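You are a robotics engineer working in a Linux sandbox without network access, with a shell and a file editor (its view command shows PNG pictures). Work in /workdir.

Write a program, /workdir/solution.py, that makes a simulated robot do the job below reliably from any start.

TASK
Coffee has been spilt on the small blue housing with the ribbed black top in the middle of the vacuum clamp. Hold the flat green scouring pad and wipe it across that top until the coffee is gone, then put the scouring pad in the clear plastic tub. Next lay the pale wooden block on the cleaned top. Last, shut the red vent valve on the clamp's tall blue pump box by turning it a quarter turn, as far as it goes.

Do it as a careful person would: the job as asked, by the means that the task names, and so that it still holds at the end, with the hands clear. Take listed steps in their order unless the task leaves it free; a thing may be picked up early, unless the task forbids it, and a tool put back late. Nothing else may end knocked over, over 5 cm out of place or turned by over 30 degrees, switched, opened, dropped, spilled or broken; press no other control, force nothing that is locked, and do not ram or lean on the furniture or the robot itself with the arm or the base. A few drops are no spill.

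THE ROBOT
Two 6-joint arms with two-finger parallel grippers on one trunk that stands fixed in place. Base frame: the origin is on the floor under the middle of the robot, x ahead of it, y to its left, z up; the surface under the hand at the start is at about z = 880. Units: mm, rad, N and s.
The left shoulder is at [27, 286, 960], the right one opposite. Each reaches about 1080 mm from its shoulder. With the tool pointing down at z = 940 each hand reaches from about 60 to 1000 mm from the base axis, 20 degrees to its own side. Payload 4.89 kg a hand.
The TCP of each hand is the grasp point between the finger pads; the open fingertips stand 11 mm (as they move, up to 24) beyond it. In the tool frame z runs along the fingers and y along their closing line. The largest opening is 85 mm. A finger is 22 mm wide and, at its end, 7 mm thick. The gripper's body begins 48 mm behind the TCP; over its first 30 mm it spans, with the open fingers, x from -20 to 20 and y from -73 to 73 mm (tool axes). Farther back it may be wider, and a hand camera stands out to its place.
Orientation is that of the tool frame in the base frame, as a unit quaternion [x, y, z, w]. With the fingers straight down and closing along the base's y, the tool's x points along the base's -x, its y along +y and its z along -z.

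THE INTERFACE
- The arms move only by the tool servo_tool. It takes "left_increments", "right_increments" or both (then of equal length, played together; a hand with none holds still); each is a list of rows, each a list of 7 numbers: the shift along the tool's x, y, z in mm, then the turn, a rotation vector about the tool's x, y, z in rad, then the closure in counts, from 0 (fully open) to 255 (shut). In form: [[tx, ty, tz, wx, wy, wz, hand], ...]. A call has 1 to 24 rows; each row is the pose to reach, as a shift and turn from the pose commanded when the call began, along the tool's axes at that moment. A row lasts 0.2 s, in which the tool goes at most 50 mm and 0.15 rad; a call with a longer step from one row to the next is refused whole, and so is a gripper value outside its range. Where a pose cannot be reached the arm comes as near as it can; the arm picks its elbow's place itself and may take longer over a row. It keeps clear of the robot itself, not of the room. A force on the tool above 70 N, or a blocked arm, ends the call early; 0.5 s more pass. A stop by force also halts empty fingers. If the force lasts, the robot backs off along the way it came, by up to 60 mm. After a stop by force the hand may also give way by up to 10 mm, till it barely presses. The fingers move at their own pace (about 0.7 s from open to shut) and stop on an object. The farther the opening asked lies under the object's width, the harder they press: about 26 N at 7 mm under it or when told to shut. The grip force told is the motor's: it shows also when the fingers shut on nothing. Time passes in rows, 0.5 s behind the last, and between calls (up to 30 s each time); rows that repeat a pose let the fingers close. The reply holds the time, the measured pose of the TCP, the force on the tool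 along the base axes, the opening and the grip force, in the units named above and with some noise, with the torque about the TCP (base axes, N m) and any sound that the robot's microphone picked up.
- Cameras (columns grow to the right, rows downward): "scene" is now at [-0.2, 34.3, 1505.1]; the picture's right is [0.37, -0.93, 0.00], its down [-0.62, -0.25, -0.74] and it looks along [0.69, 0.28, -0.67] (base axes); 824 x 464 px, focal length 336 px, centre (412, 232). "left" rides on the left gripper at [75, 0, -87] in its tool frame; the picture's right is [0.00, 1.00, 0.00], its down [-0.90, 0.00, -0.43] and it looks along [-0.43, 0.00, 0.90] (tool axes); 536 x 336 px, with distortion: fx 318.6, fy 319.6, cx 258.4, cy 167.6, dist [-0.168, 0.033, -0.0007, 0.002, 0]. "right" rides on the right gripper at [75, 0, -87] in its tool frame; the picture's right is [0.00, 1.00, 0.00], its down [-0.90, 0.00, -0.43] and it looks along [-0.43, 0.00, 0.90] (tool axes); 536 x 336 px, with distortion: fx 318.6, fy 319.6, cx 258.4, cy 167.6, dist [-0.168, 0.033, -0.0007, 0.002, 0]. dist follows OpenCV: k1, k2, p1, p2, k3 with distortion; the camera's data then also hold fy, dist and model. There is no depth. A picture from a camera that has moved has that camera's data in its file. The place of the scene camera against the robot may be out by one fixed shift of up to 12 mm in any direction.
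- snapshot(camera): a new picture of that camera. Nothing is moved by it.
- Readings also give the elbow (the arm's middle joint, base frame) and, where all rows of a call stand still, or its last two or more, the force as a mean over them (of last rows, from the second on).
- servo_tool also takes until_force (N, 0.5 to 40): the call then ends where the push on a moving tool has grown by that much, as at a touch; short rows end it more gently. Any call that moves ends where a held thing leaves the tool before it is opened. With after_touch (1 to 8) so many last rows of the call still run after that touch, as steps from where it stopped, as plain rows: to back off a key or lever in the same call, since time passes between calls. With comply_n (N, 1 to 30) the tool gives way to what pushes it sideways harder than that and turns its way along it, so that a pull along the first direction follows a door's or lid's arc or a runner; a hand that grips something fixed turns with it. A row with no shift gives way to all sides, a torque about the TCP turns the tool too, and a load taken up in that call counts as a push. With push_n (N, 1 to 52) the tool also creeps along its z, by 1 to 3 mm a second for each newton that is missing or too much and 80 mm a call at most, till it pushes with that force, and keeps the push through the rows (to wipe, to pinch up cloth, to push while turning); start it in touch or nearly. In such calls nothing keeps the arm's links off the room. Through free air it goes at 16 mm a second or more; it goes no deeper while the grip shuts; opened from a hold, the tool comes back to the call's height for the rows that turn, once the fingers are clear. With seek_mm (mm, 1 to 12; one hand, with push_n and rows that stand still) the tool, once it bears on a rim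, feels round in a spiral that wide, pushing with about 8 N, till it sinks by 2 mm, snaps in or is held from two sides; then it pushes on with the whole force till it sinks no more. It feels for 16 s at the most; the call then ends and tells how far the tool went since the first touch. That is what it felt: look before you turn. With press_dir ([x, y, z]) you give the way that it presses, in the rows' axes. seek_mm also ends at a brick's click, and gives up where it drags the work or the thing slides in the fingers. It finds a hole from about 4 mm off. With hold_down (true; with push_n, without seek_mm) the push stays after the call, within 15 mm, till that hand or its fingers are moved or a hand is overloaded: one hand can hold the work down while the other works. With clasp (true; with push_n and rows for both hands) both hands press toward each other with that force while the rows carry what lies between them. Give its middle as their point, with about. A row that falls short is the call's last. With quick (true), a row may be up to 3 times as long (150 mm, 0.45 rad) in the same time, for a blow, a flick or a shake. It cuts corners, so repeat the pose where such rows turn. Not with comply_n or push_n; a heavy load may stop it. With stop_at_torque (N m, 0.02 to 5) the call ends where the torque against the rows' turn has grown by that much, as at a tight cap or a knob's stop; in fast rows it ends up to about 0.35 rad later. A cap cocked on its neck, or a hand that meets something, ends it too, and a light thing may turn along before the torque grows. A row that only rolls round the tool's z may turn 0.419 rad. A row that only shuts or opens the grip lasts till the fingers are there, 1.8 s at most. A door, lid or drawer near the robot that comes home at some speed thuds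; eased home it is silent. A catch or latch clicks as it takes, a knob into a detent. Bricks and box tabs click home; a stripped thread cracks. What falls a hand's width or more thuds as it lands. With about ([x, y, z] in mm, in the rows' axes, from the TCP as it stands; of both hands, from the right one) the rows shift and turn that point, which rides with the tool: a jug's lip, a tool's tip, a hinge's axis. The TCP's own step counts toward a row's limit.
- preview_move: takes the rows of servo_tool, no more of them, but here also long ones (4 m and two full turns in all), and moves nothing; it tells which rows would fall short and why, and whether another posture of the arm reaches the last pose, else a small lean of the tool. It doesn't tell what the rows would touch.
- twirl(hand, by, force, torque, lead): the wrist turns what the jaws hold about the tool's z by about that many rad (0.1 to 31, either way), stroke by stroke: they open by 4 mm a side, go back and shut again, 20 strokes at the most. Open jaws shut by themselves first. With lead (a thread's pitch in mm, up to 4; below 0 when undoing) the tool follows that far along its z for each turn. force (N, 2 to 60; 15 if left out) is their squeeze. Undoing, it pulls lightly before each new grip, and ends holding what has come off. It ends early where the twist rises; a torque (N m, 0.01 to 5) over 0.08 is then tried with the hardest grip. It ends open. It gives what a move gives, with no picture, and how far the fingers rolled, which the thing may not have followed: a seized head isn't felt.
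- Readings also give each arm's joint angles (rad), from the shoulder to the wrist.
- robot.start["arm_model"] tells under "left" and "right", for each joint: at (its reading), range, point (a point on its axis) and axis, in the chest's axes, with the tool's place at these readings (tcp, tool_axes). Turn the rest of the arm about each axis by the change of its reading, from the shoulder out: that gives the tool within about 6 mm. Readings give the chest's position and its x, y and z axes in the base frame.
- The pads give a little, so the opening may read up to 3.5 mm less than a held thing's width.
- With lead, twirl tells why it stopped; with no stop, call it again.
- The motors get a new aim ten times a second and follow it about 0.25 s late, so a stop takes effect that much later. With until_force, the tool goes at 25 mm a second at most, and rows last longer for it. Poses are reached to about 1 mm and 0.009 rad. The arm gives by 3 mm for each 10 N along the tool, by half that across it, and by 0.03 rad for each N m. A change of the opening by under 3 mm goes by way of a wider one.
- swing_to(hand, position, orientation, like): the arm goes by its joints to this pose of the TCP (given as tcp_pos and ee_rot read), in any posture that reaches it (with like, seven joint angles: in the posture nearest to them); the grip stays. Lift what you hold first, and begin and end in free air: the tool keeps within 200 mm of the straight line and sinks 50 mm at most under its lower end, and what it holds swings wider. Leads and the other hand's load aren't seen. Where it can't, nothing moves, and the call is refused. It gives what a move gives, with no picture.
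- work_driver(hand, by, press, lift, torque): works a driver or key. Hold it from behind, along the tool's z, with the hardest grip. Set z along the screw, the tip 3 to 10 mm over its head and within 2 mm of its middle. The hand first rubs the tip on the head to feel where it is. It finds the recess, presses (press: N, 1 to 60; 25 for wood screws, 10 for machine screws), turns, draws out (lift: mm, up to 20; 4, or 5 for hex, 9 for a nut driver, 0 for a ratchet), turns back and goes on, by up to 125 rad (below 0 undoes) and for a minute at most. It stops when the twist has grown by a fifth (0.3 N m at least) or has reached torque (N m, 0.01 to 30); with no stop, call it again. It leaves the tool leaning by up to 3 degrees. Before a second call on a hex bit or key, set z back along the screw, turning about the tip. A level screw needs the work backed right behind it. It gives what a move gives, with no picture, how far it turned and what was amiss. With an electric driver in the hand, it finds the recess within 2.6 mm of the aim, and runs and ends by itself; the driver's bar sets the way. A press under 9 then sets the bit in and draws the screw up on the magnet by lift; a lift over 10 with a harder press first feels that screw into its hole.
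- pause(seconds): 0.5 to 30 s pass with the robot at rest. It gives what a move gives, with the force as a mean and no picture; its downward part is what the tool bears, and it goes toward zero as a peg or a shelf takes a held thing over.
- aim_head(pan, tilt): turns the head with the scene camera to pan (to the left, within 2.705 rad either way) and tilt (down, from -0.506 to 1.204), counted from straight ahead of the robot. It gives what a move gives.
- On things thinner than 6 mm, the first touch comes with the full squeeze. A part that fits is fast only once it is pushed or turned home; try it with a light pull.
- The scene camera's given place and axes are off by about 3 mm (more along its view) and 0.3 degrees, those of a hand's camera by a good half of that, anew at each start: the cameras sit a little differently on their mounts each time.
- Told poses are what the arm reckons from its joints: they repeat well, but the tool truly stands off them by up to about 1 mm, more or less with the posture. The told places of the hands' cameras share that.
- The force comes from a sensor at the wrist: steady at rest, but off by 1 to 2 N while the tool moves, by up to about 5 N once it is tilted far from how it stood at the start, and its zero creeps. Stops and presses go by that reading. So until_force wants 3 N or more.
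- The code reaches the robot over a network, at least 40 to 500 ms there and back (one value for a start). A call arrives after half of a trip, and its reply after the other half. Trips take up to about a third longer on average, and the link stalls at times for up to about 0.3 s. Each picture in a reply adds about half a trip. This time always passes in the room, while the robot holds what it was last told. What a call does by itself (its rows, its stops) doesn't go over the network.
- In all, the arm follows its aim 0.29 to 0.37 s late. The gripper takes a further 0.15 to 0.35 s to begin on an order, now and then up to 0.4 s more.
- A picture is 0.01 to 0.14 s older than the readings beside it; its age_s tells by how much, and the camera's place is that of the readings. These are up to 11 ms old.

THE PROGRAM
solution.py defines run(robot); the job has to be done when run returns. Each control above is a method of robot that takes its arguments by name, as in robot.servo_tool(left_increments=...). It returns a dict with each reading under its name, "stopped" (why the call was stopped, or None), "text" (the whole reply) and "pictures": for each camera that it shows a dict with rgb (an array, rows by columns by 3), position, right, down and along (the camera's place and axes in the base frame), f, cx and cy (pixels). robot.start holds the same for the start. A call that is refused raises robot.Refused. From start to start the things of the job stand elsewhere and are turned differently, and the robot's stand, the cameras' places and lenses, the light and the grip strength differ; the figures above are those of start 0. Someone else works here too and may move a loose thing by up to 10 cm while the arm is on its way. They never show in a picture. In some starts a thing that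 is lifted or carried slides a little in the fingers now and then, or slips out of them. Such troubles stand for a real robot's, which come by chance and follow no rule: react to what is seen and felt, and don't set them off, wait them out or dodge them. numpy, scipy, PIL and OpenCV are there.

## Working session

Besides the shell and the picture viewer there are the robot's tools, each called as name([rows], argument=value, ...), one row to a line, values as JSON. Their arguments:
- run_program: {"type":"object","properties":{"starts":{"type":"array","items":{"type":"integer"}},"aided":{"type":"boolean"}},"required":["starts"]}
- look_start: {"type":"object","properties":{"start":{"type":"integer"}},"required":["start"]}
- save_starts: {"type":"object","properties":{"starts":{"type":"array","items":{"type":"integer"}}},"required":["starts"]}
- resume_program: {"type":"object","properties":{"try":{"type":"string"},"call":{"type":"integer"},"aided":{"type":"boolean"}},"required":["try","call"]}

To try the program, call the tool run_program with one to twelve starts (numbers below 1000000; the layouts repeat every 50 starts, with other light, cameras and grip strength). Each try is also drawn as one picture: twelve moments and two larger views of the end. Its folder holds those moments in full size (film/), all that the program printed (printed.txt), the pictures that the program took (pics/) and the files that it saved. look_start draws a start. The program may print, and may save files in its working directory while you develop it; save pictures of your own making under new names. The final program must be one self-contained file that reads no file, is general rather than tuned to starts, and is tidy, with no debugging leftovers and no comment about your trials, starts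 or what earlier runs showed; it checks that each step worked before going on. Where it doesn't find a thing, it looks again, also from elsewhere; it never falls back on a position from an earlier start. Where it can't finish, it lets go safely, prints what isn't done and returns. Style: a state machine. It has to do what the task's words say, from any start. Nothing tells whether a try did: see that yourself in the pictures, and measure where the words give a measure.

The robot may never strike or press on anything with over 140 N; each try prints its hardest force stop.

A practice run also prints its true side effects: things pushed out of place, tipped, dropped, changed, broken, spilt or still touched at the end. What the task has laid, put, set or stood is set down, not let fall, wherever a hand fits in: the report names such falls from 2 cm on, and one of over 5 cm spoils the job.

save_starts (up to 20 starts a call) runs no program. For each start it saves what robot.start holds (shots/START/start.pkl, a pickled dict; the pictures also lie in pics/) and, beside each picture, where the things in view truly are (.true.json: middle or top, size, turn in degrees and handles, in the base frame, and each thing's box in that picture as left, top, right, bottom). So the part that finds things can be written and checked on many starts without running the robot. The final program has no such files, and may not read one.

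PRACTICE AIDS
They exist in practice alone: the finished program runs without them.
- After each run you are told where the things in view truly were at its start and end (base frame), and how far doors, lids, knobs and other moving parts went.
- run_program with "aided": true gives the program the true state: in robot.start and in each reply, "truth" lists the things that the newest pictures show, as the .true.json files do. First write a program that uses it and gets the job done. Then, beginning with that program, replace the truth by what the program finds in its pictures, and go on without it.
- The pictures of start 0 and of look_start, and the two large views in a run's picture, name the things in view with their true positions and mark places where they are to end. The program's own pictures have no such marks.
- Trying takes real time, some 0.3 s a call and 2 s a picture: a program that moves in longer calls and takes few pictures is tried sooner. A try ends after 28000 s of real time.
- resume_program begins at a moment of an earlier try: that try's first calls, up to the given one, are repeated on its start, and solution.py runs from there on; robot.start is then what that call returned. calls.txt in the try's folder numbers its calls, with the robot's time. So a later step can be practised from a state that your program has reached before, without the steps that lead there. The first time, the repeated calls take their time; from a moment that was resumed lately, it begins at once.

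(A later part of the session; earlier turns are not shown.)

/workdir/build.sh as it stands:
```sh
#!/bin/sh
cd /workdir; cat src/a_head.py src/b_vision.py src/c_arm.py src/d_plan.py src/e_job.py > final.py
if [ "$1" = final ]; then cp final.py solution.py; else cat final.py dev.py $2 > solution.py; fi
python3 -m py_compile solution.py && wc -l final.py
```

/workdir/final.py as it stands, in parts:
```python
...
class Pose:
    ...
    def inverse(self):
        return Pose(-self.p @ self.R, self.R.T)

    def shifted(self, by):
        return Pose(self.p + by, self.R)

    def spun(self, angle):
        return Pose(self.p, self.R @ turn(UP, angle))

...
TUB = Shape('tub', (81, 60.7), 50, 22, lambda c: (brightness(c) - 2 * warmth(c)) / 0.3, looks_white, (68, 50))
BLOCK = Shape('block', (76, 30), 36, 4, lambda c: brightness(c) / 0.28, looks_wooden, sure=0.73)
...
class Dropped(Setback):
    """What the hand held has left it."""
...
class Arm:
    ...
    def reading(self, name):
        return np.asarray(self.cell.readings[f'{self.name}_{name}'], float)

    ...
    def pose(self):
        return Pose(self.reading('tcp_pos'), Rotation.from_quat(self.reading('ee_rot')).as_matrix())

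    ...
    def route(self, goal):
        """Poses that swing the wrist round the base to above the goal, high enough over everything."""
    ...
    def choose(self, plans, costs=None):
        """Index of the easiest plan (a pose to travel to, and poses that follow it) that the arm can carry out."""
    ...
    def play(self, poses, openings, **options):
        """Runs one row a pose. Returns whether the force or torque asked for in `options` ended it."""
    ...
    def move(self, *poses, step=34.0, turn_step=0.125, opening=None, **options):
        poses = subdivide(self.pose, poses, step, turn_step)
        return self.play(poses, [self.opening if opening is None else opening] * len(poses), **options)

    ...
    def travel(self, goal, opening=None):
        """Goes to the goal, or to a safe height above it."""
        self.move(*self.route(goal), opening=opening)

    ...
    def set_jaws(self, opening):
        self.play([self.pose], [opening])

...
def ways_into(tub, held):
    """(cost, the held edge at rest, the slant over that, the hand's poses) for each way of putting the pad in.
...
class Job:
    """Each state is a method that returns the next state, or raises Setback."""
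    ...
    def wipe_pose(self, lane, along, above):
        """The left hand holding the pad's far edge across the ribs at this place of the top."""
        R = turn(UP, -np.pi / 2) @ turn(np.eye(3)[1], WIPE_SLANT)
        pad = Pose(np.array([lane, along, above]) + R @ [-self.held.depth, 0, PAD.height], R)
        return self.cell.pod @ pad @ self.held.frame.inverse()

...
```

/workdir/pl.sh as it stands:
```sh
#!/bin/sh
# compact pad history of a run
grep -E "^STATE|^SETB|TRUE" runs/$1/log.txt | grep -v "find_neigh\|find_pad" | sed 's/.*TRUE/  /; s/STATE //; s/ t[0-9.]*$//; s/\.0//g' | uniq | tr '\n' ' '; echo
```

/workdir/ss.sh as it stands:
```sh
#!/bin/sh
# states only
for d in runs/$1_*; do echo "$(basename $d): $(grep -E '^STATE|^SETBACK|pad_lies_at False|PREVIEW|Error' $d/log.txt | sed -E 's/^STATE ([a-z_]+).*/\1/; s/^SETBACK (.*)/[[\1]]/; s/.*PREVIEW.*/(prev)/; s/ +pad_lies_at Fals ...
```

```bash
cd /workdir; cat dev.py; sed -n 305,342p src/e_job.py; grep -l "slipped" runs/*/log.txt | tr '\n' ' '; grep -h -B3 "SETBACK Dropped it slipped" runs/0[3-4]*/log.txt | grep -E "left the|#" | cut -c1-170 | tail -30
```

```text
# ================= development hooks =================
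import functools, time as _time, traceback
_log = open('log.txt', 'w')
_truth = {}
_NAMES = {'pad': 'scouring pad', 'tub': 'plastic drip tub', 'block': 'pine offcut', 'ribbed top': 'vacuum clamp pod'}
def _say(*a):
    print(*a, file=_log, flush=True)
def _fmt(p):
    return 'None' if p is None else f'({p.p[0]:.1f},{p.p[1]:.1f},{p.p[2]:.1f}) {np.degrees(p.yaw):.1f}'
def _tr(n):
    t = _truth.get(_NAMES.get(n, n))
    return '' if not t else f"{t.get('centre', t.get('top'))} y{t.get('yaw', t.get('now'))} t{t.get('tilt')}"
_call = Cell.call
_count = [0]
def _c(self, control, **a):
    r = _call(self, control, **a); _count[0] += 1
    for t in r.get('truth') or []: _truth[t['name']] = t
    if control == 'servo_tool':
        h = 'left' if 'left_increments' in a else 'right'
        _say(f"   #{_count[0]} t{r['t']} {h[0]} n{len(a[h+'_increments'])}", {k: v for k, v in a.items() if 'incr' not in k and k != 'press_dir'} or '', r[h+'_tcp_pos'], 'F', r[h+'_wrist_force'], 'w', r[h+'_grip_width'], (r['stopped'] or '')[11:75], r['text'][r['text'].find('heard'):][:40].replace('\n', ' ') if 'heard' in r['text'] else '')
    elif control == 'preview_move':
        if 'fall short' in r['text']: _say(f'  #{_count[0]} PREVIEW', r['text'][:170])
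    elif control == 'snapshot':
        _say(f"  #{_count[0]} snap {a['camera']}", 'pad', _tr('pad'), 'blk', _tr('block'), 'tub', _tr('tub'))
    return r
Cell.call = _c
_locate = locate
def locate(view, shape, *a, **k):
    p = _locate(view, shape, *a, **k)
    t = _truth.get(_NAMES.get(shape.name)); e = ''
    if t and p:
        c = p.p if 'top' in t else p.at([0, 0, -shape.height / 2])
        e = f"ERR {(c - t.get('centre', t.get('top'))).round(1)}"
    _say('  locate', shape.name, _fmt(p), 'q%.2f' % fit_outline(view, shape, p)[1] if p else '', e)
    return p
def _trace(name, show=str):
    f = globals()[name]
    def g(*a, **k):
        r = f(*a, **k); _say('  ' + name, show(r)); return r
    globals()[name] = g
_trace('bench_edge'); _trace('pad_lies_at'); _trace('coffee_area'); _trace('locate_valve', _fmt)
_trace('loose_pad', lambda r: r and _fmt(r) + ' tilt %.0f ctr %s TRUE %s' % (np.degrees(np.arccos(r.R[2, 2])), r.at([0, 0, -4.5]).round(), _tr('pad')))
_trace('plan_push', lambda r: r and f'face {np.degrees(r[0].frame.yaw):.0f} d{r[0].depth} shift {r[1].round(0)}')
def _state(name):
    f = getattr(Job, name)
    @functools.wraps(f)
    def g(self, *a, **k):
        _say(f"STATE {name} #{_count[0]} t{self.cell.readings['t']}")
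        try:
            return f(self, *a, **k)
        except Setback as e:
            _say('SETBACK', type(e).__name__, e); raise
        except Exception:
            _say(traceback.format_exc()); raise
    setattr(Job, name, g)
for _n in 'survey map_bench find_pad slide_pad take_pad wipe check_top stow_pad find_tub check_tub take_block lay_block check_block turn_valve check_valve clear_hands give_up set_block_aside regrip_pad find_block tip_block settle_pad nudge_pad find_neighbours free_block drag_pad'.split():
    if hasattr(Job, _n): _state(_n)
_hold = Job.hold_pad
def _h(self, edge):
    _hold(self, edge); f = self.held.frame
    _say('  HELD', f'd{edge.depth}', f.p.round(1), 'turn %.1f' % np.degrees(np.arctan2(f.R[0, 0], f.R[2, 0])), 'cam', self.left.camera_error.round(1), self.right.camera_error.round(1))
Job.hold_pad = _h
_still = still_at
def still_at(view, shape, pose):
    now, share = fit_outline(view, shape, pose); r = _still(view, shape, pose)
    _say('  still_at', shape.name, r, 'q%.2f' % share, (now.p - pose.p).round(1)); return r
_trace('sideways_slide')

    # Wiping

    def wipe_pose(self, lane, along, above):
        """The left hand holding the pad's far edge across the ribs at this place of the top."""
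        R = turn(UP, -np.pi / 2) @ turn(np.eye(3)[1], WIPE_SLANT)
        pad = Pose(np.array([lane, along, above]) + R @ [-self.held.depth, 0, PAD.height], R)
        return self.cell.pod @ pad @ self.held.frame.inverse()

    def watch_top(self):
        """Brings the right camera to a slanted view of the top, free of glare."""
        R = turn(np.eye(3)[0], 0.35) @ fingers_down(np.pi / 2)
        station = self.cell.pod @ Pose(np.array([0.0, -170.0, 230.0]), R)
        if np.linalg.norm(self.right.pose.p - station.p) > 10:
            self.right.travel(station, opening=85.0)

    def inspect(self):
        """A picture of the top. It also tells how the pad sits in the left hand."""
        self.watch_top()
        view, tool = self.right.picture(), self.left.pose
        pad = locate(view, PAD, tool @ self.held.frame, (60, 60), least=0.5)
        if pad:
            self.hold_pad(max(edges_of(pad), key=lambda edge: edge.frame.R[:, 0] @ tool.R[:, 2]))
        return view

    def wipe(self):
        self.left.travel(self.wipe_pose(0, 85, 45))
        self.inspect()
        if self.bite < FULL_BITE - 15:
            return self.regrip_pad
        self.stroke(0, (62, -5), step=3)        # slowly inward: the puddle is soaked up, not pushed over the rim
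        self.stroke(0, (-62, 5), step=3)
        spread = max(74 - self.held.width, 6)
        for (farthest, step), lane in product(((-52, 7), (-66, 11)), (-spread, spread)):
            self.stroke(lane, (62, farthest, 62), step)
        return self.check_top

    def stroke(self, lane, stops, step):
runs/018_start1/log.txt runs/019_start12/log.txt runs/019_start4/log.txt runs/021_start12/log.txt runs/021_start9/log.txt runs/022_start12/log.txt runs/023_start10/log.txt runs/023_start5/log.txt runs/026_start14/log.txt runs/026_start15/log.txt runs/026_start20/log.txt runs/026_start22/log.txt runs/027_start32/log.txt runs/027_start34/log.txt runs/028_start30/log.txt runs/030_start108/log.txt runs/032_start113/log.txt runs/032_start125/log.txt runs/032_start131/log.txt runs/033_start123/log.txt runs/033_start126/log.txt runs/037_start176/log.txt runs/039_start203/log.txt runs/039_start205/log.txt runs/039_start207/log.txt runs/040_start207/log.txt runs/041_start207/log.txt runs/042_start210/log.txt runs/042_start213/log.txt runs/042_start218/log.txt runs/049_start224/log.txt    #106 t214.2 l n24  [723.4, 40.0, 1029.6] F [0.2, -0.2, -0.4] w 0.0 row 11 (left hand): the held thing left the tool; the commanded  
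   #118 t229.1 l n1  [771.4, 51.3, 906.8] F [0.4, 0.2, 2.0] w 60.1  
STATE lay_block #118 t229.1
   #120 t234.0 l n24  [642.2, 28.5, 1036.1] F [0.7, 0.0, 0.5] w 0.0 row 21 (left hand): the held thing left the tool; the commanded  heard: thud stopped in row 21 (left h
   #129 t248.4 l n1  [658.4, 42.5, 905.8] F [0.2, -0.2, 1.3] w 60.1  
STATE lay_block #129 t248.4
   #131 t251.9 l n9  [507.1, 30.2, 1036.7] F [0.6, 0.2, -0.1] w 0.0 row 9 (left hand): the held thing left the tool; the commanded p heard: thud stopped in row 9 (left ha
   #50 t96.5 l n3  [245.5, 119.9, 998.2] F [-3.6, -1.0, 0.6] w 4.5  
STATE wipe #50 t96.5
   #51 t101.8 l n24  [428.7, -54.9, 1114.9] F [0.5, 0.5, -2.3] w 0.0 row 23 (left hand): the held thing left the tool; the commanded  
   #5 t371.8 l n24  [482.5, 259.1, 1103.2] F [0.0, 2.0, -2.2] w 4.5  
   #6 t377.6 l n24  [476.4, 75.1, 1097.4] F [1.0, 0.9, -2.7] w 4.5  
   #7 t381.5 l n12  [457.7, -11.8, 1093.8] F [1.4, 1.1, -2.6] w 0.0 row 12 (left hand): the held thing left the tool; the commanded  
   #123 t616.2 l n1  [365.9, 226.2, 906.3] F [-1.3, -0.1, 2.9] w 59.8  
STATE lay_block #123 t616.2
   #125 t620.6 l n12  [458.5, -20.3, 1036.0] F [0.2, 0.4, -0.9] w 0.0 row 12 (left hand): the held thing left the tool; the commanded  heard: thud stopped in row 12 (left
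   #27 t412.0 l n1  [364.6, 225.7, 906.2] F [-1.7, 0.5, 2.9] w 59.8  
STATE lay_block #27 t412.0
   #29 t417.1 l n12  [459.3, -18.9, 1035.4] F [0.0, -0.1, -0.5] w 0.0 row 12 (left hand): the held thing left the tool; the commanded  heard: thud stopped in row 12 (left
   #101 t208.6 l n1  [774.6, 56.7, 906.0] F [-0.6, -0.1, 0.2] w 60.0  
STATE lay_block #101 t208.6
   #103 t212.9 l n13  [556.0, 29.3, 1036.7] F [-0.2, 0.3, -0.1] w 0.0 row 13 (left hand): the held thing left the tool; the commanded  heard: thud stopped in row 13 (left
STATE stow_pad #82 t189.8
   #84 t191.9 l n24  [474.3, -57.3, 1062.2] F [0.5, -1.3, 0.7] w 0.0 row 1 (left hand): the held thing left the tool; the commanded p 
STATE lay_block #103 t224.7
   #105 t228.7 l n14  [508.9, -19.7, 1035.8] F [-0.2, 0.3, -1.7] w 60.1  
   #106 t231.4 l n7  [507.1, -207.9, 1037.8] F [0.2, 0.1, -0.6] w 0.0 row 7 (left hand): the held thing left the tool; the commanded p heard: thud stopped in row 7 (left 
   #127 t249.5 l n1  [588.6, 212.5, 906.4] F [0.5, 0.5, 0.4] w 60.1  
STATE lay_block #127 t249.5
   #129 t251.6 l n11  [558.7, 155.7, 986.3] F [-0.6, -0.2, 0.3] w 0.0 row 7 (left hand): the held thing left the tool; the commanded p 
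```

```bash
cd /workdir; python3 - <<'EOF'
import glob,re
for f in sorted(glob.glob('runs/*/log.txt')):
    L=open(f).read().split('\n'); st=''; tg=None; prev=''
    for i,l in enumerate(L):
        if l.startswith('STATE'): st=l.split()[1]
        m=re.match(r'\s+#(\d+) t([\d.]+) . n(\d+) .*?(\[[^\]]*\]) F .* w ([\d.]+)',l)
        if m:
            w=float(m[5])
            if m[3]=='1' and (3<w<7 or 58<w<62): tg=float(m[2])
            last=m
        if 'slipped' in l and l.startswith('SETBACK'):
            print(f.split('/')[1],st,last[4],'dt %.0f'%(float(last[2])-tg) if tg else '', 'push' if 'push_n' in last[0] else '')
EOF
```

```text
018_start1 lay_block [618.2, -141.7, 1036.3] dt 4 
018_start1 lay_block [635.7, -88.3, 995.0] dt 3 
019_start12 wipe [435.9, -82.2, 1100.9] dt 11 
019_start12 stow_pad [429.9, 22.4, 1075.0] dt 8 
019_start4 stow_pad [514.1, -62.0, 1075.7] dt 4 
021_start12 stow_pad [416.4, 176.9, 1074.9] dt 13 
021_start9 lay_block [516.6, 52.3, 985.8] dt 3 
022_start12 stow_pad [431.9, 139.9, 1076.8] dt 12 
023_start10 lay_block [669.0, 36.6, 983.6] dt 3 
023_start5 lay_block [572.4, 35.1, 991.0] dt 4 
026_start14 stow_pad [404.0, 219.1, 1115.3] dt 12 
026_start14 stow_pad [344.8, 260.7, 1064.6] dt 6 
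026_start15 lay_block [559.5, -195.2, 1036.7] dt 5 
026_start20 stow_pad [467.1, 34.2, 1067.7] dt 4 
026_start22 stow_pad [448.4, 30.7, 1069.4] dt 4 
026_start22 lay_block [458.3, 29.3, 990.7] dt 6 
026_start22 lay_block [470.4, -80.6, 1036.4] dt 3 
027_start32 stow_pad [518.5, -78.7, 1073.2] dt 6 
027_start32 lay_block [771.9, -37.5, 984.2] dt 2 
027_start34 lay_block [559.1, -19.6, 991.6] dt 3 
028_start30 stow_pad [500.3, 105.4, 1099.9] dt 6 
028_start30 lay_block [474.5, -3.5, 1026.2] dt 5 
030_start108 lay_block [550.4, 61.1, 985.8] dt 2 
032_start113 stow_pad [481.5, 86.8, 1071.5] dt 7 
032_start113 lay_block [556.1, 24.8, 986.7] dt 3 
032_start125 lay_block [558.9, -21.9, 1035.0] dt 4 
032_start131 lay_block [617.9, -29.2, 990.5] dt 3 
033_start123 set_block_aside [504.7, 151.8, 989.4] dt 2 
033_start126 stow_pad [526.3, 94.5, 1065.8] dt 6 
037_start176 lay_block [507.2, 30.1, 1034.1] dt 5 
039_start203 lay_block [695.4, 20.1, 984.3] dt 2 
039_start205 lay_block [723.4, 40.0, 1029.6] dt 3 
039_start205 lay_block [642.2, 28.5, 1036.1] dt 5 
039_start205 lay_block [507.1, 30.2, 1036.7] dt 4 
039_start207 wipe [428.7, -54.9, 1114.9] dt 7 
040_start207 check_grip [457.7, -11.8, 1093.8]  
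040_start207 lay_block [458.5, -20.3, 1036.0] dt 4 
041_start207 lay_block [459.3, -18.9, 1035.4] dt 5 
042_start210 lay_block [556.0, 29.3, 1036.7] dt 4 
042_start213 stow_pad [474.3, -57.3, 1062.2] dt 4 
042_start218 lay_block [507.1, -207.9, 1037.8] dt 7 
049_start224 lay_block [558.7, 155.7, 986.3] dt 2 
```

```bash
cd /workdir; cat > inj.py <<'EOF'

# ================= injected drops (development only) =================
_CASES = {(418,172): ('top',-62,60), (339,202): ('top',-62,75), (345,12): ('top',-15,85), (435,53): ('top',-5,95),
          (619,58): ('tub',0,105), (340,439): ('tub',0,68), (446,203): ('tub',50,80), (402,273): ('pick',0,90), (439,262): ('tub',50,115)}
def _fling(arm):
    w = float(arm.reading('grip_width')); arm.load = None
    if w < 20:
        p = arm.pose.shifted(arm.pose.R[:, 1] * 6)
        arm.play([p], [18.0]); arm.play([arm.pose], [18.0])
        p = arm.pose.shifted(-90 * arm.pose.R[:, 2])
        arm.play([p, p, p], [18.0] * 3, quick=True)
    else:
        arm.set_jaws(85)
    raise Dropped('it slipped out of the left hand')
def run(robot):
    pad = next(t for t in robot.start['truth'] if t['name'] == 'scouring pad')['centre']
    kind, a, b = _CASES[min(_CASES, key=lambda k: np.hypot(k[0] - pad[0], k[1] - pad[1]))]
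    job = Job(robot); done = set()
    stroke, stow, lay, wipe = job.stroke, job.stow_pad, job.lay_block, job.wipe
    def stroke_(lane, stops, step):
        if kind == 'top' and 'p' not in done and stops[0] < 0:
            done.add('p'); job.left.move(job.wipe_pose(0, a, 16)); _fling(job.left)
        return stroke(lane, stops, step)
    @functools.wraps(wipe)
    def wipe_():
        if kind == 'pick' and 'p' not in done:
            done.add('p'); _fling(job.left)
        return wipe()
    @functools.wraps(stow)
    def stow_():
        if kind == 'tub' and 'p' not in done:
            done.add('p'); arm = job.left; ways = ways_into(job.seen[TUB], job.held)
            above = ways[arm.choose([w[-1] for w in ways], [w[0] for w in ways])][-1][0]
            r = arm.route(above); arm.move(*[q for q in r if np.linalg.norm(q.p - r[-1].p) >= a]); _fling(arm)
        return stow()
    @functools.wraps(lay)
    def lay_():
        if b and 'b' not in done:
            done.add('b'); arm = job.carrier
            goals = [job.cell.pod.shifted([0, b, BLOCK.height + 45]).spun(y) @ job.block_in_hand.inverse() for y in (0, np.pi)]
            g = goals[arm.choose([[g] for g in goals])]
            arm.travel(g.shifted([0, 190 - b, 0])); arm.travel(g); _fling(arm)
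        return lay()
    job.stroke, job.stow_pad, job.lay_block, job.wipe = stroke_, stow_, lay_, wipe_
    job.turn_valve = job.clear_hands
    job.run()
EOF
./build.sh dev inj.py
```

```text
1654 final.py
```

run_program(starts=[225,228,229,233,227,226,231,230,222], aided=true)

```text
start 225: the program ran to its end; ended at 367 s after 195 calls; force stops 0; side effects: none; picture: runs/050_start225/film.png
truly, at the start (base frame, mm): scouring pad middle [418.0, 172.0, 885.0], turned 54.0 degrees; plastic drip tub middle [487.0, 457.0, 905.0], turned -173.0 degrees; pine offcut middle [619.0, 212.0, 898.0], turned -48.0 degrees; vacuum clamp pod top [558.0, -210.0, 965.0], turned -90.0 degrees; vacuum clamp vent valve middle [823.0, -260.0, 1061.0], turned to 90.0 degrees (shut 0.0, open 90.0); vacuum clamp switch middle [383.0, -130.0, 916.0], slid to 0.0 (shut 0.0, open 14.0)
truly, at the end (base frame, mm): scouring pad middle [559.0, -187.0, 970.0], turned -89.0 degrees; plastic drip tub middle [487.0, 457.0, 905.0], turned -173.0 degrees; pine offcut middle [619.0, 212.0, 898.0], turned -48.0 degrees; vacuum clamp pod top [558.0, -210.0, 965.0], turned -90.0 degrees; vacuum clamp vent valve middle [823.0, -260.0, 1061.0], turned to 90.0 degrees (shut 0.0, open 90.0); bare fibreboard door middle [558.0, -724.0, 925.0], turned -88.0 degrees
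truly, parts that move: vacuum clamp vent valve turns from 0 (shut) to 90 (open) degrees: 90 at the start, 90 to 90 on the way, 90 at the end; vacuum clamp switch slides from 0 (shut) to 14 (open) mm: 0 at the start, 0 to 0 on the way, 0 at the end; cabinet hinge arm turns from 0 (shut) to 100 (open) degrees: -0 at the start, -0 to -0 on the way, -0 at the end; cabinet hinge arm turns from 0 (shut) to 100 (open) degrees: -0 at the start, -0 to -0 on the way, -0 at the end; cabinet hinge arm turns from 0 (shut) to 100 (open) degrees: -0 at the start, -0 to -0 on the way, -0 at the end; cabinet hinge arm turns from 0 (shut) to 100 (open) degrees: -0 at the start, -0 to -0 on the way, -0 at the end; cabinet hinge arm turns from 0 (shut) to 100 (open) degrees: -0 at the start, -0 to -0 on the way, -0 at the end; cabinet hinge arm turns from 0 (shut) to 100 (open) degrees: -0 at the start, -0 to -0 on the way, -0 at the end
wipe: it slipped out of the left hand
Not done: wiping the coffee off, putting the pad in the tub, laying the block on the top, shutting the vent valve

start 228: the program ran to its end; ended at 713 s after 348 calls; force stops 0; side effects: none; picture: runs/050_start228/film.png
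truly, at the start (base frame, mm): scouring pad middle [339.0, 202.0, 885.0], turned 136.0 degrees; plastic drip tub middle [546.0, 336.0, 905.0], turned 30.0 degrees; pine offcut middle [444.0, 56.0, 898.0], turned 172.0 degrees; vacuum clamp pod top [458.0, -160.0, 965.0], turned -90.0 degrees; vacuum clamp vent valve middle [723.0, -210.0, 1061.0], turned to 90.0 degrees (shut 0.0, open 90.0); vacuum clamp switch middle [283.0, -80.0, 916.0], slid to 0.0 (shut 0.0, open 14.0)
truly, at the end (base frame, mm): scouring pad middle [554.0, 339.0, 912.0], turned 26.0 degrees; plastic drip tub middle [545.0, 338.0, 905.0], turned 29.0 degrees; pine offcut middle [458.0, -161.0, 983.0], turned 180.0 degrees; vacuum clamp pod top [458.0, -160.0, 965.0], turned -90.0 degrees; vacuum clamp vent valve middle [723.0, -210.0, 1061.0], turned to 90.0 degrees (shut 0.0, open 90.0); bare fibreboard door middle [458.0, -674.0, 925.0], turned -88.0 degrees; bare fibreboard door middle [458.0, -672.0, 907.0], turned -89.0 degrees; bare fibreboard door middle [458.0, -670.0, 889.0], turned -90.0 degrees; cabinet hinge arm middle [712.0, 349.0, 904.0], turned to -0.0 degrees (shut 0.0, open 100.0)
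truly, parts that move: vacuum clamp vent valve turns from 0 (shut) to 90 (open) degrees: 90 at the start, 90 to 90 on the way, 90 at the end; vacuum clamp switch slides from 0 (shut) to 14 (open) mm: 0 at the start, 0 to 0 on the way, 0 at the end; cabinet hinge arm turns from 0 (shut) to 100 (open) degrees: -0 at the start, -0 to -0 on the way, -0 at the end; cabinet hinge arm turns from 0 (shut) to 100 (open) degrees: -0 at the start, -0 to -0 on the way, -0 at the end; cabinet hinge arm turns from 0 (shut) to 100 (open) degrees: -0 at the start, -0 to -0 on the way, -0 at the end; cabinet hinge arm turns from 0 (shut) to 100 (open) degrees: -0 at the start, -0 to -0 on the way, -0 at the end; cabinet hinge arm turns from 0 (shut) to 100 (open) degrees: -0 at the start, -0 to -0 on the way, -0 at the end; cabinet hinge arm turns from 0 (shut) to 100 (open) degrees: -0 at the start, -0 to -0 on the way, -0 at the end
wipe: it slipped out of the left hand
lay_block: it slipped out of the left hand
Not done: shutting the vent valve

start 229: the program ran to its end; ended at 545 s after 271 calls; force stops 0; side effects: none; picture: runs/050_start229/film.png
truly, at the start (base frame, mm): scouring pad middle [345.0, 12.0, 885.0], turned 178.0 degrees; plastic drip tub middle [507.0, 506.0, 905.0], turned -90.0 degrees; pine offcut middle [826.0, 116.0, 898.0], turned -174.0 degrees; vacuum clamp pod top [508.0, -260.0, 965.0], turned -90.0 degrees; vacuum clamp vent valve middle [773.0, -310.0, 1061.0], turned to 90.0 degrees (shut 0.0, open 90.0); vacuum clamp switch middle [333.0, -180.0, 916.0], slid to 0.0 (shut 0.0, open 14.0)
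truly, at the end (base frame, mm): scouring pad middle [508.0, 497.0, 912.0], turned 86.0 degrees; plastic drip tub middle [511.0, 506.0, 905.0], turned -92.0 degrees; pine offcut middle [506.0, -260.0, 983.0], turned -180.0 degrees; vacuum clamp pod top [508.0, -260.0, 965.0], turned -90.0 degrees; vacuum clamp vent valve middle [773.0, -310.0, 1061.0], turned to 90.0 degrees (shut 0.0, open 90.0)
truly, parts that move: vacuum clamp vent valve turns from 0 (shut) to 90 (open) degrees: 90 at the start, 90 to 90 on the way, 90 at the end; vacuum clamp switch slides from 0 (shut) to 14 (open) mm: 0 at the start, 0 to 0 on the way, 0 at the end; cabinet hinge arm turns from 0 (shut) to 100 (open) degrees: -0 at the start, -0 to -0 on the way, -0 at the end; cabinet hinge arm turns from 0 (shut) to 100 (open) degrees: -0 at the start, -0 to -0 on the way, -0 at the end; cabinet hinge arm turns from 0 (shut) to 100 (open) degrees: -0 at the start, -0 to -0 on the way, -0 at the end; cabinet hinge arm turns from 0 (shut) to 100 (open) degrees: -0 at the start, -0 to -0 on the way, -0 at the end; cabinet hinge arm turns from 0 (shut) to 100 (open) degrees: -0 at the start, -0 to -0 on the way, -0 at the end; cabinet hinge arm turns from 0 (shut) to 100 (open) degrees: -0 at the start, -0 to -0 on the way, -0 at the end
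wipe: it slipped out of the left hand
lay_block: it slipped out of the left hand
Not done: shutting the vent valve

start 233: the program ran to its end; ended at 276 s after 150 calls; force stops 0; side effects: none; picture: runs/050_start233/film.png
truly, at the start (base frame, mm): scouring pad middle [435.0, 53.0, 885.0], turned 48.0 degrees; plastic drip tub middle [427.0, 256.0, 905.0], turned -175.0 degrees; pine offcut middle [783.0, 23.0, 898.0], turned -59.0 degrees; vacuum clamp pod top [558.0, -260.0, 965.0], turned -90.0 degrees; vacuum clamp vent valve middle [823.0, -310.0, 1061.0], turned to 90.0 degrees (shut 0.0, open 90.0); vacuum clamp switch middle [383.0, -180.0, 916.0], slid to 0.0 (shut 0.0, open 14.0)
truly, at the end (base frame, mm): scouring pad middle [556.0, -202.0, 969.0], turned 1.0 degrees; plastic drip tub middle [427.0, 256.0, 905.0], turned -175.0 degrees; pine offcut middle [783.0, 23.0, 898.0], turned -59.0 degrees; vacuum clamp pod top [558.0, -260.0, 965.0], turned -90.0 degrees; vacuum clamp vent valve middle [823.0, -310.0, 1061.0], turned to 90.0 degrees (shut 0.0, open 90.0)
truly, parts that move: vacuum clamp vent valve turns from 0 (shut) to 90 (open) degrees: 90 at the start, 90 to 90 on the way, 90 at the end; vacuum clamp switch slides from 0 (shut) to 14 (open) mm: 0 at the start, 0 to 0 on the way, 0 at the end; cabinet hinge arm turns from 0 (shut) to 100 (open) degrees: -0 at the start, -0 to -0 on the way, -0 at the end; cabinet hinge arm turns from 0 (shut) to 100 (open) degrees: -0 at the start, -0 to -0 on the way, -0 at the end; cabinet hinge arm turns from 0 (shut) to 100 (open) degrees: -0 at the start, -0 to -0 on the way, -0 at the end; cabinet hinge arm turns from 0 (shut) to 100 (open) degrees: -0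 at the start, -0 to -0 on the way, -0 at the end; cabinet hinge arm turns from 0 (shut) to 100 (open) degrees: -0 at the start, -0 to -0 on the way, -0 at the end; cabinet hinge arm turns from 0 (shut) to 100 (open) degrees: -0 at the start, -0 to -0 on the way, -0 at the end
wipe: it slipped out of the left hand
Not done: wiping the coffee off, putting the pad in the tub, laying the block on the top, shutting the vent valve

start 227: the program ran to its end; ended at 579 s after 269 calls; force stops 0; side effects: scourer was dropped, not set down; scouring pad was let fall 8 cm into its place; picture: runs/050_start227/film.png
truly, at the start (base frame, mm): scouring pad middle [619.0, 58.0, 885.0], turned 85.0 degrees; plastic drip tub middle [472.0, 461.0, 905.0], turned 137.0 degrees; pine offcut middle [811.0, 50.0, 898.0], turned 145.0 degrees; vacuum clamp pod top [558.0, -160.0, 965.0], turned -90.0 degrees; vacuum clamp vent valve middle [823.0, -210.0, 1061.0], turned to 90.0 degrees (shut 0.0, open 90.0); vacuum clamp switch middle [383.0, -80.0, 916.0], slid to 0.0 (shut 0.0, open 14.0)
truly, at the end (base frame, mm): scouring pad middle [457.0, 441.0, 913.0], turned -54.0 degrees; plastic drip tub middle [448.0, 449.0, 905.0], turned 123.0 degrees; pine offcut middle [556.0, -161.0, 983.0], turned -180.0 degrees; vacuum clamp pod top [558.0, -160.0, 965.0], turned -90.0 degrees; vacuum clamp vent valve middle [823.0, -210.0, 1061.0], turned to 90.0 degrees (shut 0.0, open 90.0); bare fibreboard door middle [558.0, -674.0, 925.0], turned -88.0 degrees; bare fibreboard door middle [558.0, -672.0, 907.0], turned -89.0 degrees
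truly, parts that move: vacuum clamp vent valve turns from 0 (shut) to 90 (open) degrees: 90 at the start, 90 to 90 on the way, 90 at the end; vacuum clamp switch slides from 0 (shut) to 14 (open) mm: 0 at the start, 0 to 0 on the way, 0 at the end; cabinet hinge arm turns from 0 (shut) to 100 (open) degrees: -0 at the start, -0 to -0 on the way, -0 at the end; cabinet hinge arm turns from 0 (shut) to 100 (open) degrees: -0 at the start, -0 to -0 on the way, -0 at the end; cabinet hinge arm turns from 0 (shut) to 100 (open) degrees: -0 at the start, -0 to -0 on the way, -0 at the end; cabinet hinge arm turns from 0 (shut) to 100 (open) degrees: -0 at the start, -0 to -0 on the way, -0 at the end; cabinet hinge arm turns from 0 (shut) to 100 (open) degrees: -0 at the start, -0 to -0 on the way, -0 at the end; cabinet hinge arm turns from 0 (shut) to 100 (open) degrees: -0 at the start, -0 to -0 on the way, -0 at the end
stow_pad: it slipped out of the left hand
lay_block: it slipped out of the left hand
Not done: shutting the vent valve

start 226: the program ran to its end; ended at 405 s after 224 calls; force stops 0; side effects: scourer was dropped, not set down; scouring pad was let fall 9 cm into its place; picture: runs/050_start226/film.png
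truly, at the start (base frame, mm): scouring pad middle [340.0, 439.0, 885.0], turned -82.0 degrees; plastic drip tub middle [531.0, 674.0, 905.0], turned -157.0 degrees; pine offcut middle [584.0, 276.0, 898.0], turned 81.0 degrees; vacuum clamp pod top [508.0, -160.0, 965.0], turned -90.0 degrees; vacuum clamp vent valve middle [773.0, -210.0, 1061.0], turned to 90.0 degrees (shut 0.0, open 90.0); vacuum clamp switch middle [333.0, -80.0, 916.0], slid to 0.0 (shut 0.0, open 14.0)
truly, at the end (base frame, mm): scouring pad middle [550.0, 661.0, 928.0], turned 0.0 degrees; plastic drip tub middle [532.0, 674.0, 905.0], turned -157.0 degrees; pine offcut middle [507.0, -159.0, 983.0], turned -180.0 degrees; vacuum clamp pod top [508.0, -160.0, 965.0], turned -90.0 degrees; vacuum clamp vent valve middle [773.0, -210.0, 1061.0], turned to 90.0 degrees (shut 0.0, open 90.0); bare fibreboard door middle [508.0, -674.0, 925.0], turned -88.0 degrees; bare fibreboard door middle [508.0, -672.0, 907.0], turned -89.0 degrees; bare fibreboard door middle [508.0, -670.0, 889.0], turned -90.0 degrees
truly, parts that move: vacuum clamp vent valve turns from 0 (shut) to 90 (open) degrees: 90 at the start, 90 to 90 on the way, 90 at the end; vacuum clamp switch slides from 0 (shut) to 14 (open) mm: 0 at the start, 0 to 0 on the way, 0 at the end; cabinet hinge arm turns from 0 (shut) to 100 (open) degrees: -0 at the start, -0 to -0 on the way, -0 at the end; cabinet hinge arm turns from 0 (shut) to 100 (open) degrees: -0 at the start, -0 to -0 on the way, -0 at the end; cabinet hinge arm turns from 0 (shut) to 100 (open) degrees: -0 at the start, -0 to -0 on the way, -0 at the end; cabinet hinge arm turns from 0 (shut) to 100 (open) degrees: -0 at the start, -0 to -0 on the way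, -0 at the end; cabinet hinge arm turns from 0 (shut) to 100 (open) degrees: -0 at the start, -0 to -0 on the way, -0 at the end; cabinet hinge arm turns from 0 (shut) to 100 (open) degrees: -0 at the start, -0 to -0 on the way, -0 at the end
stow_pad: it slipped out of the left hand
lay_block: it slipped out of the left hand
Not done: shutting the vent valve

start 231: the program ran to its end; ended at 405 s after 194 calls; force stops 0; side effects: none; picture: runs/050_start231/film.png
truly, at the start (base frame, mm): scouring pad middle [446.0, 203.0, 885.0], turned 64.0 degrees; plastic drip tub middle [534.0, 545.0, 905.0], turned 83.0 degrees; pine offcut middle [813.0, 116.0, 898.0], turned -7.0 degrees; vacuum clamp pod top [508.0, -260.0, 965.0], turned -90.0 degrees; vacuum clamp vent valve middle [773.0, -310.0, 1061.0], turned to 90.0 degrees (shut 0.0, open 90.0); vacuum clamp switch middle [333.0, -180.0, 916.0], slid to 0.0 (shut 0.0, open 14.0)
truly, at the end (base frame, mm): scouring pad middle [538.0, 553.0, 912.0], turned 87.0 degrees; plastic drip tub middle [540.0, 545.0, 905.0], turned 84.0 degrees; pine offcut middle [508.0, -260.0, 983.0], turned 0.0 degrees; vacuum clamp pod top [508.0, -260.0, 965.0], turned -90.0 degrees; vacuum clamp vent valve middle [773.0, -310.0, 1061.0], turned to 90.0 degrees (shut 0.0, open 90.0)
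truly, parts that move: vacuum clamp vent valve turns from 0 (shut) to 90 (open) degrees: 90 at the start, 90 to 90 on the way, 90 at the end; vacuum clamp switch slides from 0 (shut) to 14 (open) mm: 0 at the start, 0 to 0 on the way, 0 at the end; cabinet hinge arm turns from 0 (shut) to 100 (open) degrees: -0 at the start, -0 to -0 on the way, -0 at the end; cabinet hinge arm turns from 0 (shut) to 100 (open) degrees: -0 at the start, -0 to -0 on the way, -0 at the end; cabinet hinge arm turns from 0 (shut) to 100 (open) degrees: -0 at the start, -0 to -0 on the way, -0 at the end; cabinet hinge arm turns from 0 (shut) to 100 (open) degrees: -0 at the start, -0 to -0 on the way, -0 at the end; cabinet hinge arm turns from 0 (shut) to 100 (open) degrees: -0 at the start, -0 to -0 on the way, -0 at the end; cabinet hinge arm turns from 0 (shut) to 100 (open) degrees: -0 at the start, -0 to -0 on the way, -0 at the end
stow_pad: it slipped out of the left hand
lay_block: it slipped out of the left hand
Not done: shutting the vent valve

start 230: the program ran to its end; ended at 451 s after 221 calls; force stops 0; side effects: none; picture: runs/050_start230/film.png
truly, at the start (base frame, mm): scouring pad middle [402.0, 273.0, 885.0], turned -4.0 degrees; plastic drip tub middle [539.0, 550.0, 905.0], turned -28.0 degrees; pine offcut middle [589.0, 271.0, 898.0], turned -72.0 degrees; vacuum clamp pod top [458.0, -210.0, 965.0], turned -90.0 degrees; vacuum clamp vent valve middle [723.0, -260.0, 1061.0], turned to 90.0 degrees (shut 0.0, open 90.0); vacuum clamp switch middle [283.0, -130.0, 916.0], slid to 0.0 (shut 0.0, open 14.0)
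truly, at the end (base frame, mm): scouring pad middle [555.0, 542.0, 913.0], turned 152.0 degrees; plastic drip tub middle [539.0, 550.0, 905.0], turned -28.0 degrees; pine offcut middle [457.0, -210.0, 983.0], turned 180.0 degrees; vacuum clamp pod top [458.0, -210.0, 965.0], turned -90.0 degrees; vacuum clamp vent valve middle [723.0, -260.0, 1061.0], turned to 90.0 degrees (shut 0.0, open 90.0); bare fibreboard door middle [458.0, -724.0, 925.0], turned -88.0 degrees; bare fibreboard door middle [458.0, -722.0, 907.0], turned -89.0 degrees; cabinet hinge arm middle [712.0, 299.0, 904.0], turned to -0.0 degrees (shut 0.0, open 100.0); bare fibreboard door middle [458.0, -720.0, 889.0], turned -90.0 degrees; cabinet hinge arm middle [712.0, 400.0, 904.0], turned to -0.0 degrees (shut 0.0, open 100.0)
truly, parts that move: vacuum clamp vent valve turns from 0 (shut) to 90 (open) degrees: 90 at the start, 90 to 90 on the way, 90 at the end; vacuum clamp switch slides from 0 (shut) to 14 (open) mm: 0 at the start, 0 to 0 on the way, 0 at the end; cabinet hinge arm turns from 0 (shut) to 100 (open) degrees: -0 at the start, -0 to -0 on the way, -0 at the end; cabinet hinge arm turns from 0 (shut) to 100 (open) degrees: -0 at the start, -0 to -0 on the way, -0 at the end; cabinet hinge arm turns from 0 (shut) to 100 (open) degrees: -0 at the start, -0 to -0 on the way, -0 at the end; cabinet hinge arm turns from 0 (shut) to 100 (open) degrees: -0 at the start, -0 to -0 on the way, -0 at the end; cabinet hinge arm turns from 0 (shut) to 100 (open) degrees: -0 at the start, -0 to -0 on the way, -0 at the end; cabinet hinge arm turns from 0 (shut) to 100 (open) degrees: -0 at the start, -0 to -0 on the way, -0 at the end
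wipe: it slipped out of the left hand
take_pad: the fingers missed the pad
lay_block: it slipped out of the left hand
Not done: shutting the vent valve

start 222: the program ran to its end; ended at 567 s after 251 calls; force stops 0; side effects: none; picture: runs/050_start222/film.png
truly, at the start (base frame, mm): scouring pad middle [439.0, 262.0, 885.0], turned 104.0 degrees; plastic drip tub middle [322.0, 463.0, 905.0], turned 45.0 degrees; pine offcut middle [689.0, 137.0, 898.0], turned -111.0 degrees; vacuum clamp pod top [458.0, -160.0, 965.0], turned -90.0 degrees; vacuum clamp vent valve middle [723.0, -210.0, 1061.0], turned to 90.0 degrees (shut 0.0, open 90.0); vacuum clamp switch middle [283.0, -80.0, 916.0], slid to 0.0 (shut 0.0, open 14.0)
truly, at the end (base frame, mm): scouring pad middle [292.0, 296.0, 884.0], turned -140.0 degrees; plastic drip tub middle [322.0, 463.0, 905.0], turned 44.0 degrees; pine offcut middle [689.0, 137.0, 898.0], turned -111.0 degrees; vacuum clamp pod top [458.0, -160.0, 965.0], turned -90.0 degrees; vacuum clamp vent valve middle [723.0, -210.0, 1061.0], turned to 90.0 degrees (shut 0.0, open 90.0); bare fibreboard door middle [458.0, -674.0, 925.0], turned -88.0 degrees; bare fibreboard door middle [458.0, -672.0, 907.0], turned -89.0 degrees; bare fibreboard door middle [458.0, -670.0, 889.0], turned -90.0 degrees; cabinet hinge arm middle [711.0, 350.0, 904.0], turned to -0.0 degrees (shut 0.0, open 100.0)
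truly, parts that move: vacuum clamp vent valve turns from 0 (shut) to 90 (open) degrees: 90 at the start, 90 to 90 on the way, 90 at the end; vacuum clamp switch slides from 0 (shut) to 14 (open) mm: 0 at the start, 0 to 0 on the way, 0 at the end; cabinet hinge arm turns from 0 (shut) to 100 (open) degrees: -0 at the start, -0 to -0 on the way, -0 at the end; cabinet hinge arm turns from 0 (shut) to 100 (open) degrees: -0 at the start, -0 to -0 on the way, -0 at the end; cabinet hinge arm turns from 0 (shut) to 100 (open) degrees: -0 at the start, -0 to -0 on the way, -0 at the end; cabinet hinge arm turns from 0 (shut) to 100 (open) degrees: -0 at the start, -0 to -0 on the way, -0 at the end; cabinet hinge arm turns from 0 (shut) to 100 (open) degrees: -0 at the start, -0 to -0 on the way, -0 at the end; cabinet hinge arm turns from 0 (shut) to 100 (open) degrees: -0 at the start, -0 to -0 on the way, -0 at the end
stow_pad: it slipped out of the left hand
nudge_pad: the left arm finds no way there
nudge_pad: the left arm finds no way there
Not done: putting the pad in the tub, laying the block on the top, shutting the vent valve
```

```bash
cd /workdir; ./ss.sh 050; for s in 225 233 228 229 227 226 231 222; do echo "== $s"; ./pl.sh 050_start$s | cut -c1-1500; echo; done
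```

```text
050_start222: S S T W nb find_pad settle_pad nb N S nudge_pad nb S nudge_pad nb S nudge_pad nb S nudge_pad nb S nudge_pad nb S nudge_pad nb S nudge_pad [[OutOfReach the left arm finds no way there]] nb S nudge_pad [[OutOfReach the left arm finds no way there]] give_up clear_hands 
050_start225: S (moved) (moved) S T wipe [[SLIP]] nb T (moved) T (moved) T (moved) T (moved) T (moved) T (moved) T (moved) T (moved) T (moved) find_pad give_up clear_hands 
050_start226: S S T W nb find_pad settle_pad nb find_pad settle_pad nb N find_pad check_tub find_block take_block find_block take_block B check_block clear_hands 
050_start227: S (moved) (moved) S S T W nb N N S nudge_pad nb S S T TUB find_block take_block B check_block clear_hands 
050_start228: S T wipe [[SLIP]] nb N N find_pad nudge_pad drag_pad N find_pad nudge_pad drag_pad N N N N S find_block take_block set_block_aside S T W TUB find_block take_block B check_block clear_hands 
050_start229: S (moved) (moved) S T wipe [[SLIP]] nb N find_pad nudge_pad drag_pad find_pad nudge_pad drag_pad N S T W TUB find_block take_block find_block tip_block B check_block clear_hands 
050_start230: S S T nb T [[Dropped the fingers missed the pad]] nb S T W TUB find_block take_block find_block tip_block B check_block clear_hands 
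050_start231: S T W nb S S T TUB find_block take_block B check_block clear_hands 
050_start233: S T wipe [[SLIP]] nb T (moved) T (moved) T (moved) T (moved) T (moved) T (moved) T (moved) T (moved) T (moved) find_pad give_up clear_hands 
== 225
survey #0 map_bench #10    [418, 172, 885] y54 slide_pad #26    [487, 116, 885] y56 slide_pad #39    [340, 215, 885] y56 take_pad #53 wipe #64 SETBACK Dropped it slipped out of the left hand    [559, -187, 970] y-89 take_pad #104    [559, -187, 970] y-89 take_pad #114    [559, -187, 970] y-89 take_pad #124    [559, -187, 970] y-89 take_pad #134    [559, -187, 970] y-89 take_pad #144    [559, -187, 970] y-89 take_pad #154    [559, -187, 970] y-89 take_pad #164    [559, -187, 970] y-89 take_pad #174    [559, -187, 970] y-89 take_pad #184    [559, -187, 970] y-89 give_up #194 clear_hands #194 

== 233
survey #0 map_bench #10    [435, 53, 885] y48 slide_pad #26    [344, -48, 885] y48 take_pad #39 wipe #50 SETBACK Dropped it slipped out of the left hand    [556, -202, 969] y1 take_pad #77    [556, -202, 969] y1 take_pad #85    [556, -202, 969] y1 take_pad #93    [556, -202, 969] y1 take_pad #101    [556, -202, 969] y1 take_pad #109    [556, -202, 969] y1 take_pad #117    [556, -202, 969] y1 take_pad #125    [556, -202, 969] y1 take_pad #133    [556, -202, 969] y1 take_pad #141    [556, -202, 969] y1 give_up #149 clear_hands #149 

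== 228
survey #0 map_bench #10    [339, 202, 885] y136 slide_pad #27    [253, 110, 885] y137 take_pad #40 wipe #51 SETBACK Dropped it slipped out of the left hand    [461, -159, 970] y2 nudge_pad #79    [457, 8, 915] y-1 nudge_pad #104    [431, -25, 910] y19 nudge_pad #128 drag_pad #128    [432, 0, 911] y16 nudge_pad #137    [396, 0, 910] y8 nudge_pad #160 drag_pad #160    [396, 8, 911] y7 nudge_pad #168    [329, 5, 909] y-2 nudge_pad #182    [289, 15, 901] y-12 nudge_pad #196    [304, 66, 904] y-41 nudge_pad #210    [280, 82, 884] y-44 slide_pad #224 find_block #224 take_block #227 set_block_aside #233    [280, 82, 884] y-44 slide_pad #244    [241, 118, 884] y-44 take_pad #254 wipe #265 check_top #294 stow_pad #296 check_tub #307    [554, 339, 912] y26 find_block #311 take_block #314 find_block #324 take_block #330 lay_block #336 check_block #343 clear_hands #347 

== 229
survey #0 map_bench #10    [345, 12, 885] y178 slide_pad #26    [396, 28, 885] y173 slide_pad #39    [307, 40, 885] y172 take_pad #52 wipe #63 SETBACK Dropped it slipped out of the left hand    [502, -128, 926] y90 nudge_pad #90    [501, -119, 893] y91 nudge_pad #111 drag_pad #112    [502, -90, 891] y90 nudge_pad #121 drag_pad #121    [501, -69, 890] y90 nudge_pad #129    [501, -54, 885] y89 slide_pad #147    [296, -53, 885] y89 take_pad #163 wipe #174 check_top #202 stow_pad #204 check_tub #214    [508, 497, 912] y86 find_block #218 take_block #221 find_block #232 tip_block #242 find_block #246 take_block #252 lay_block #258 check_block #265 clear_hands #270 

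== 227
survey #0 map_bench #15    [619, 58, 885] y85 slide_pad #31    [680, 122, 885] y81 slide_pad #44    [694, 201, 885] y81 slide_pad #54    [343, 260, 885] y80 take_pad #73 wipe #84 check_top #113    [544, 388, 922] y137 nudge_pad #135    [567, 365, 912] y137 nudge_pad #152    [494, 291, 885] y138 slide_pad #170 nudge_pad #170    [514, 275, 885] y140 slide_pad #184    [400, 140, 885] y140 slide_pad #198    [343, 189, 885] y140 take_pad #208 stow_pad #218 check_tub #228    [457, 441, 913] y-54 find_block #231 take_block #234 find_block #245 take_block #251 lay_block #257 check_block #264 clear_hands #268 

== 226
survey #0 map_bench #10    [340, 439, 885] y-82 slide_pad #26    [386, 131, 885] y-82 slide_pad #45    [294, 118, 885] y-82 take_pad #58 wipe #69 check_top #97    [528, 669, 954] y23 settle_pad #131    [528, 669, 954] y23 settle_pad #144    [528, 669, 954] y23 nudge_pad #157    [550, 661, 928] y0 check_tub #174    [550, 661, 928] y0 find_block #177 take_block #180 find_block #184 take_block #190 find_block #200 take_block #206 lay_block #212 check_block #219 clear_hands #223 

== 231
survey #0 map_bench #10    [446, 203, 885] y64 slide_pad #26    [300, 271, 885] y65 take_pad #40 wipe #51 check_top #80    [506, 346, 885] y83 slide_pad #98    [470, 43, 885] y83 slide_pad #117    [296, 64, 885] y83 take_pad #131 stow_pad #141 check_tub #150    [538, 553, 912] y87 find_block #153 take_block #156 find_block #167 take_block #175 lay_block #181 check_block #188 clear_hands #193 

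== 222
survey #0 map_bench #10    [439, 262, 885] y104 slide_pad #26    [450, 219, 885] y104 slide_pad #36    [245, 167, 885] y104 take_pad #52 wipe #63 check_top #91    [307, 455, 934] y-155 settle_pad #122    [307, 455, 934] y-155 nudge_pad #136    [351, 344, 884] y-139 slide_pad #156 nudge_pad #156    [299, 298, 884] y-139 slide_pad #170 nudge_pad #170    [322, 318, 884] y-139 slide_pad #185 nudge_pad #185    [287, 292, 884] y-143 slide_pad #199 nudge_pad #199    [306, 309, 884] y-141 slide_pad #213 nudge_pad #213    [326, 325, 884] y-140 slide_pad #227 nudge_pad #227    [292, 296, 884] y-140 slide_pad #241 nudge_pad #241 SETBACK OutOfReach the left arm finds no way there    [292, 296, 884] y-140 slide_pad #250 nudge_pad #250 SETBACK OutOfReach the left arm finds no way there give_up #250 clear_hands #250 
```

```bash
cd /workdir; sed -n '/^def green_patch/,/^def coffee_area/p' src/b_vision.py | head -130; grep -n "^def \|^class " src/b_vision.py
```

```text
def green_patch(view, middle, span, step, least=0.1):
    """The points of the largest green patch in the level plane round `middle`; None if it is too small for the pad."""
    grid = lattice(*(np.arange(-reach, reach, step) for reach in span)) + middle
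    green = greenness(view.colours(grid))
    parts, count = ndimage.label(ndimage.binary_opening(green > least, np.ones((3, 3))))
    if not count:
        return None
    patch = grid[parts == 1 + np.bincount(parts.ravel())[1:].argmax()]
    return patch if len(patch) * step ** 2 > 1500 else None


def loose_pad(view, patch):
    """The pad's pose however it lies or leans, from the outline of its patch; None if that isn't all of it."""
    ways = np.array([level(azimuth) for azimuth in np.radians(np.arange(0, 360, 5))]).T
    extent = (patch @ ways).max(0)
    corners = [corner for cut in ((0.3, 5), (5, 0.3)) for corner in box_corners(np.subtract(PAD.half, cut), PAD.height)]
    long_axis = np.linalg.eigh(np.cov(patch.T))[1][:, -1]

    def pose_of(values):
        return Pose(values[:3], turn(UP, azimuth_of(long_axis)) @ turn(values[3:], 1))

    def misfit(values):
        rays = pose_of(values).at(corners) - view.origin
        shadows = view.origin + rays * (patch[0, 2] - view.origin[2]) / rays[:, 2:]
        return (shadows @ ways).max(0) - extent

    fits = [optimize.least_squares(misfit, [*patch.mean(0), *tilt], x_scale=[50, 50, 50, 1, 1, 1], max_nfev=40)
            for tilt in product((-0.5, 0.5), (-0.5, 0.5), (0.01, 1.4))]
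    best = min(fits, key=lambda fit: fit.cost)
    pose = pose_of(best.x)
    if pose.R[2, 2] < 0:
        pose = pose @ Pose(-PAD.height * UP, np.diag([1.0, -1.0, -1.0]))
    return pose if best.fun.std() < 1.2 and pose.at(corners)[:, 2].min() > BENCH_Z - 15 else None


def sideways_slide(view, tool, corners):
    """How far the held pad has slid along the tool's x from these corners. Its hand sees it edge-on, as a dark stripe."""
    rays = corners - tool.local(view.origin)
    slopes = (rays[:, 0] / rays[:, 2]).max() + np.arange(-0.11, 0.11, 0.002)
    sights = lattice(slopes, np.arange(-40, 41) * 0.002) + UP
    shade = brightness(view.colours(view.origin + 100 * sights @ tool.R.T))
    stripe = (ndimage.grey_closing(shade, (1, 37)) - shade)[:, 28:53].max(1)
    fading = np.nan_to_num(-ndimage.gaussian_filter1d(stripe, 2.5, order=1, mode='nearest'))
    return float((slopes[fading.argmax()] * rays[:, 2] - rays[:, 0]).min()) if fading.max() > 0.035 else 0.0


def coffee_area(view, pod):
4:class View:
41:def excess(rgb, channel):
46:def redness(rgb):
50:def greenness(rgb):
54:def blueness(rgb):
58:def brightness(rgb):
62:def warmth(rgb):
66:def looks_green(inside, around):
70:def looks_white(inside, around):
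78:def looks_wooden(inside, around):
84:def looks_dark(inside, around):
89:class Shape:
115:def rough_places(view, shape, plane, span, count=10, cell=3.0):
143:def outline_offsets(view, shape, pose, width, pieces=10):
165:def fit_outline(view, shape, pose):
183:def oversize(view, shape, pose):
189:def right_colours(view, shape, pose):
198:def locate(view, shape, plane, span=(130, 130), least=None, accept=lambda pose: True):
207:def still_at(view, shape, pose):
213:def amid_blue_parts(view, pod):
219:def bench_edge(view, nearest, farthest):
230:def pad_lies_at(view, pad):
239:def green_patch(view, middle, span, step, least=0.1):
250:def loose_pad(view, patch):
274:def sideways_slide(view, tool, corners):
285:def coffee_area(view, pod):
292:def locate_valve(view, guess):
```

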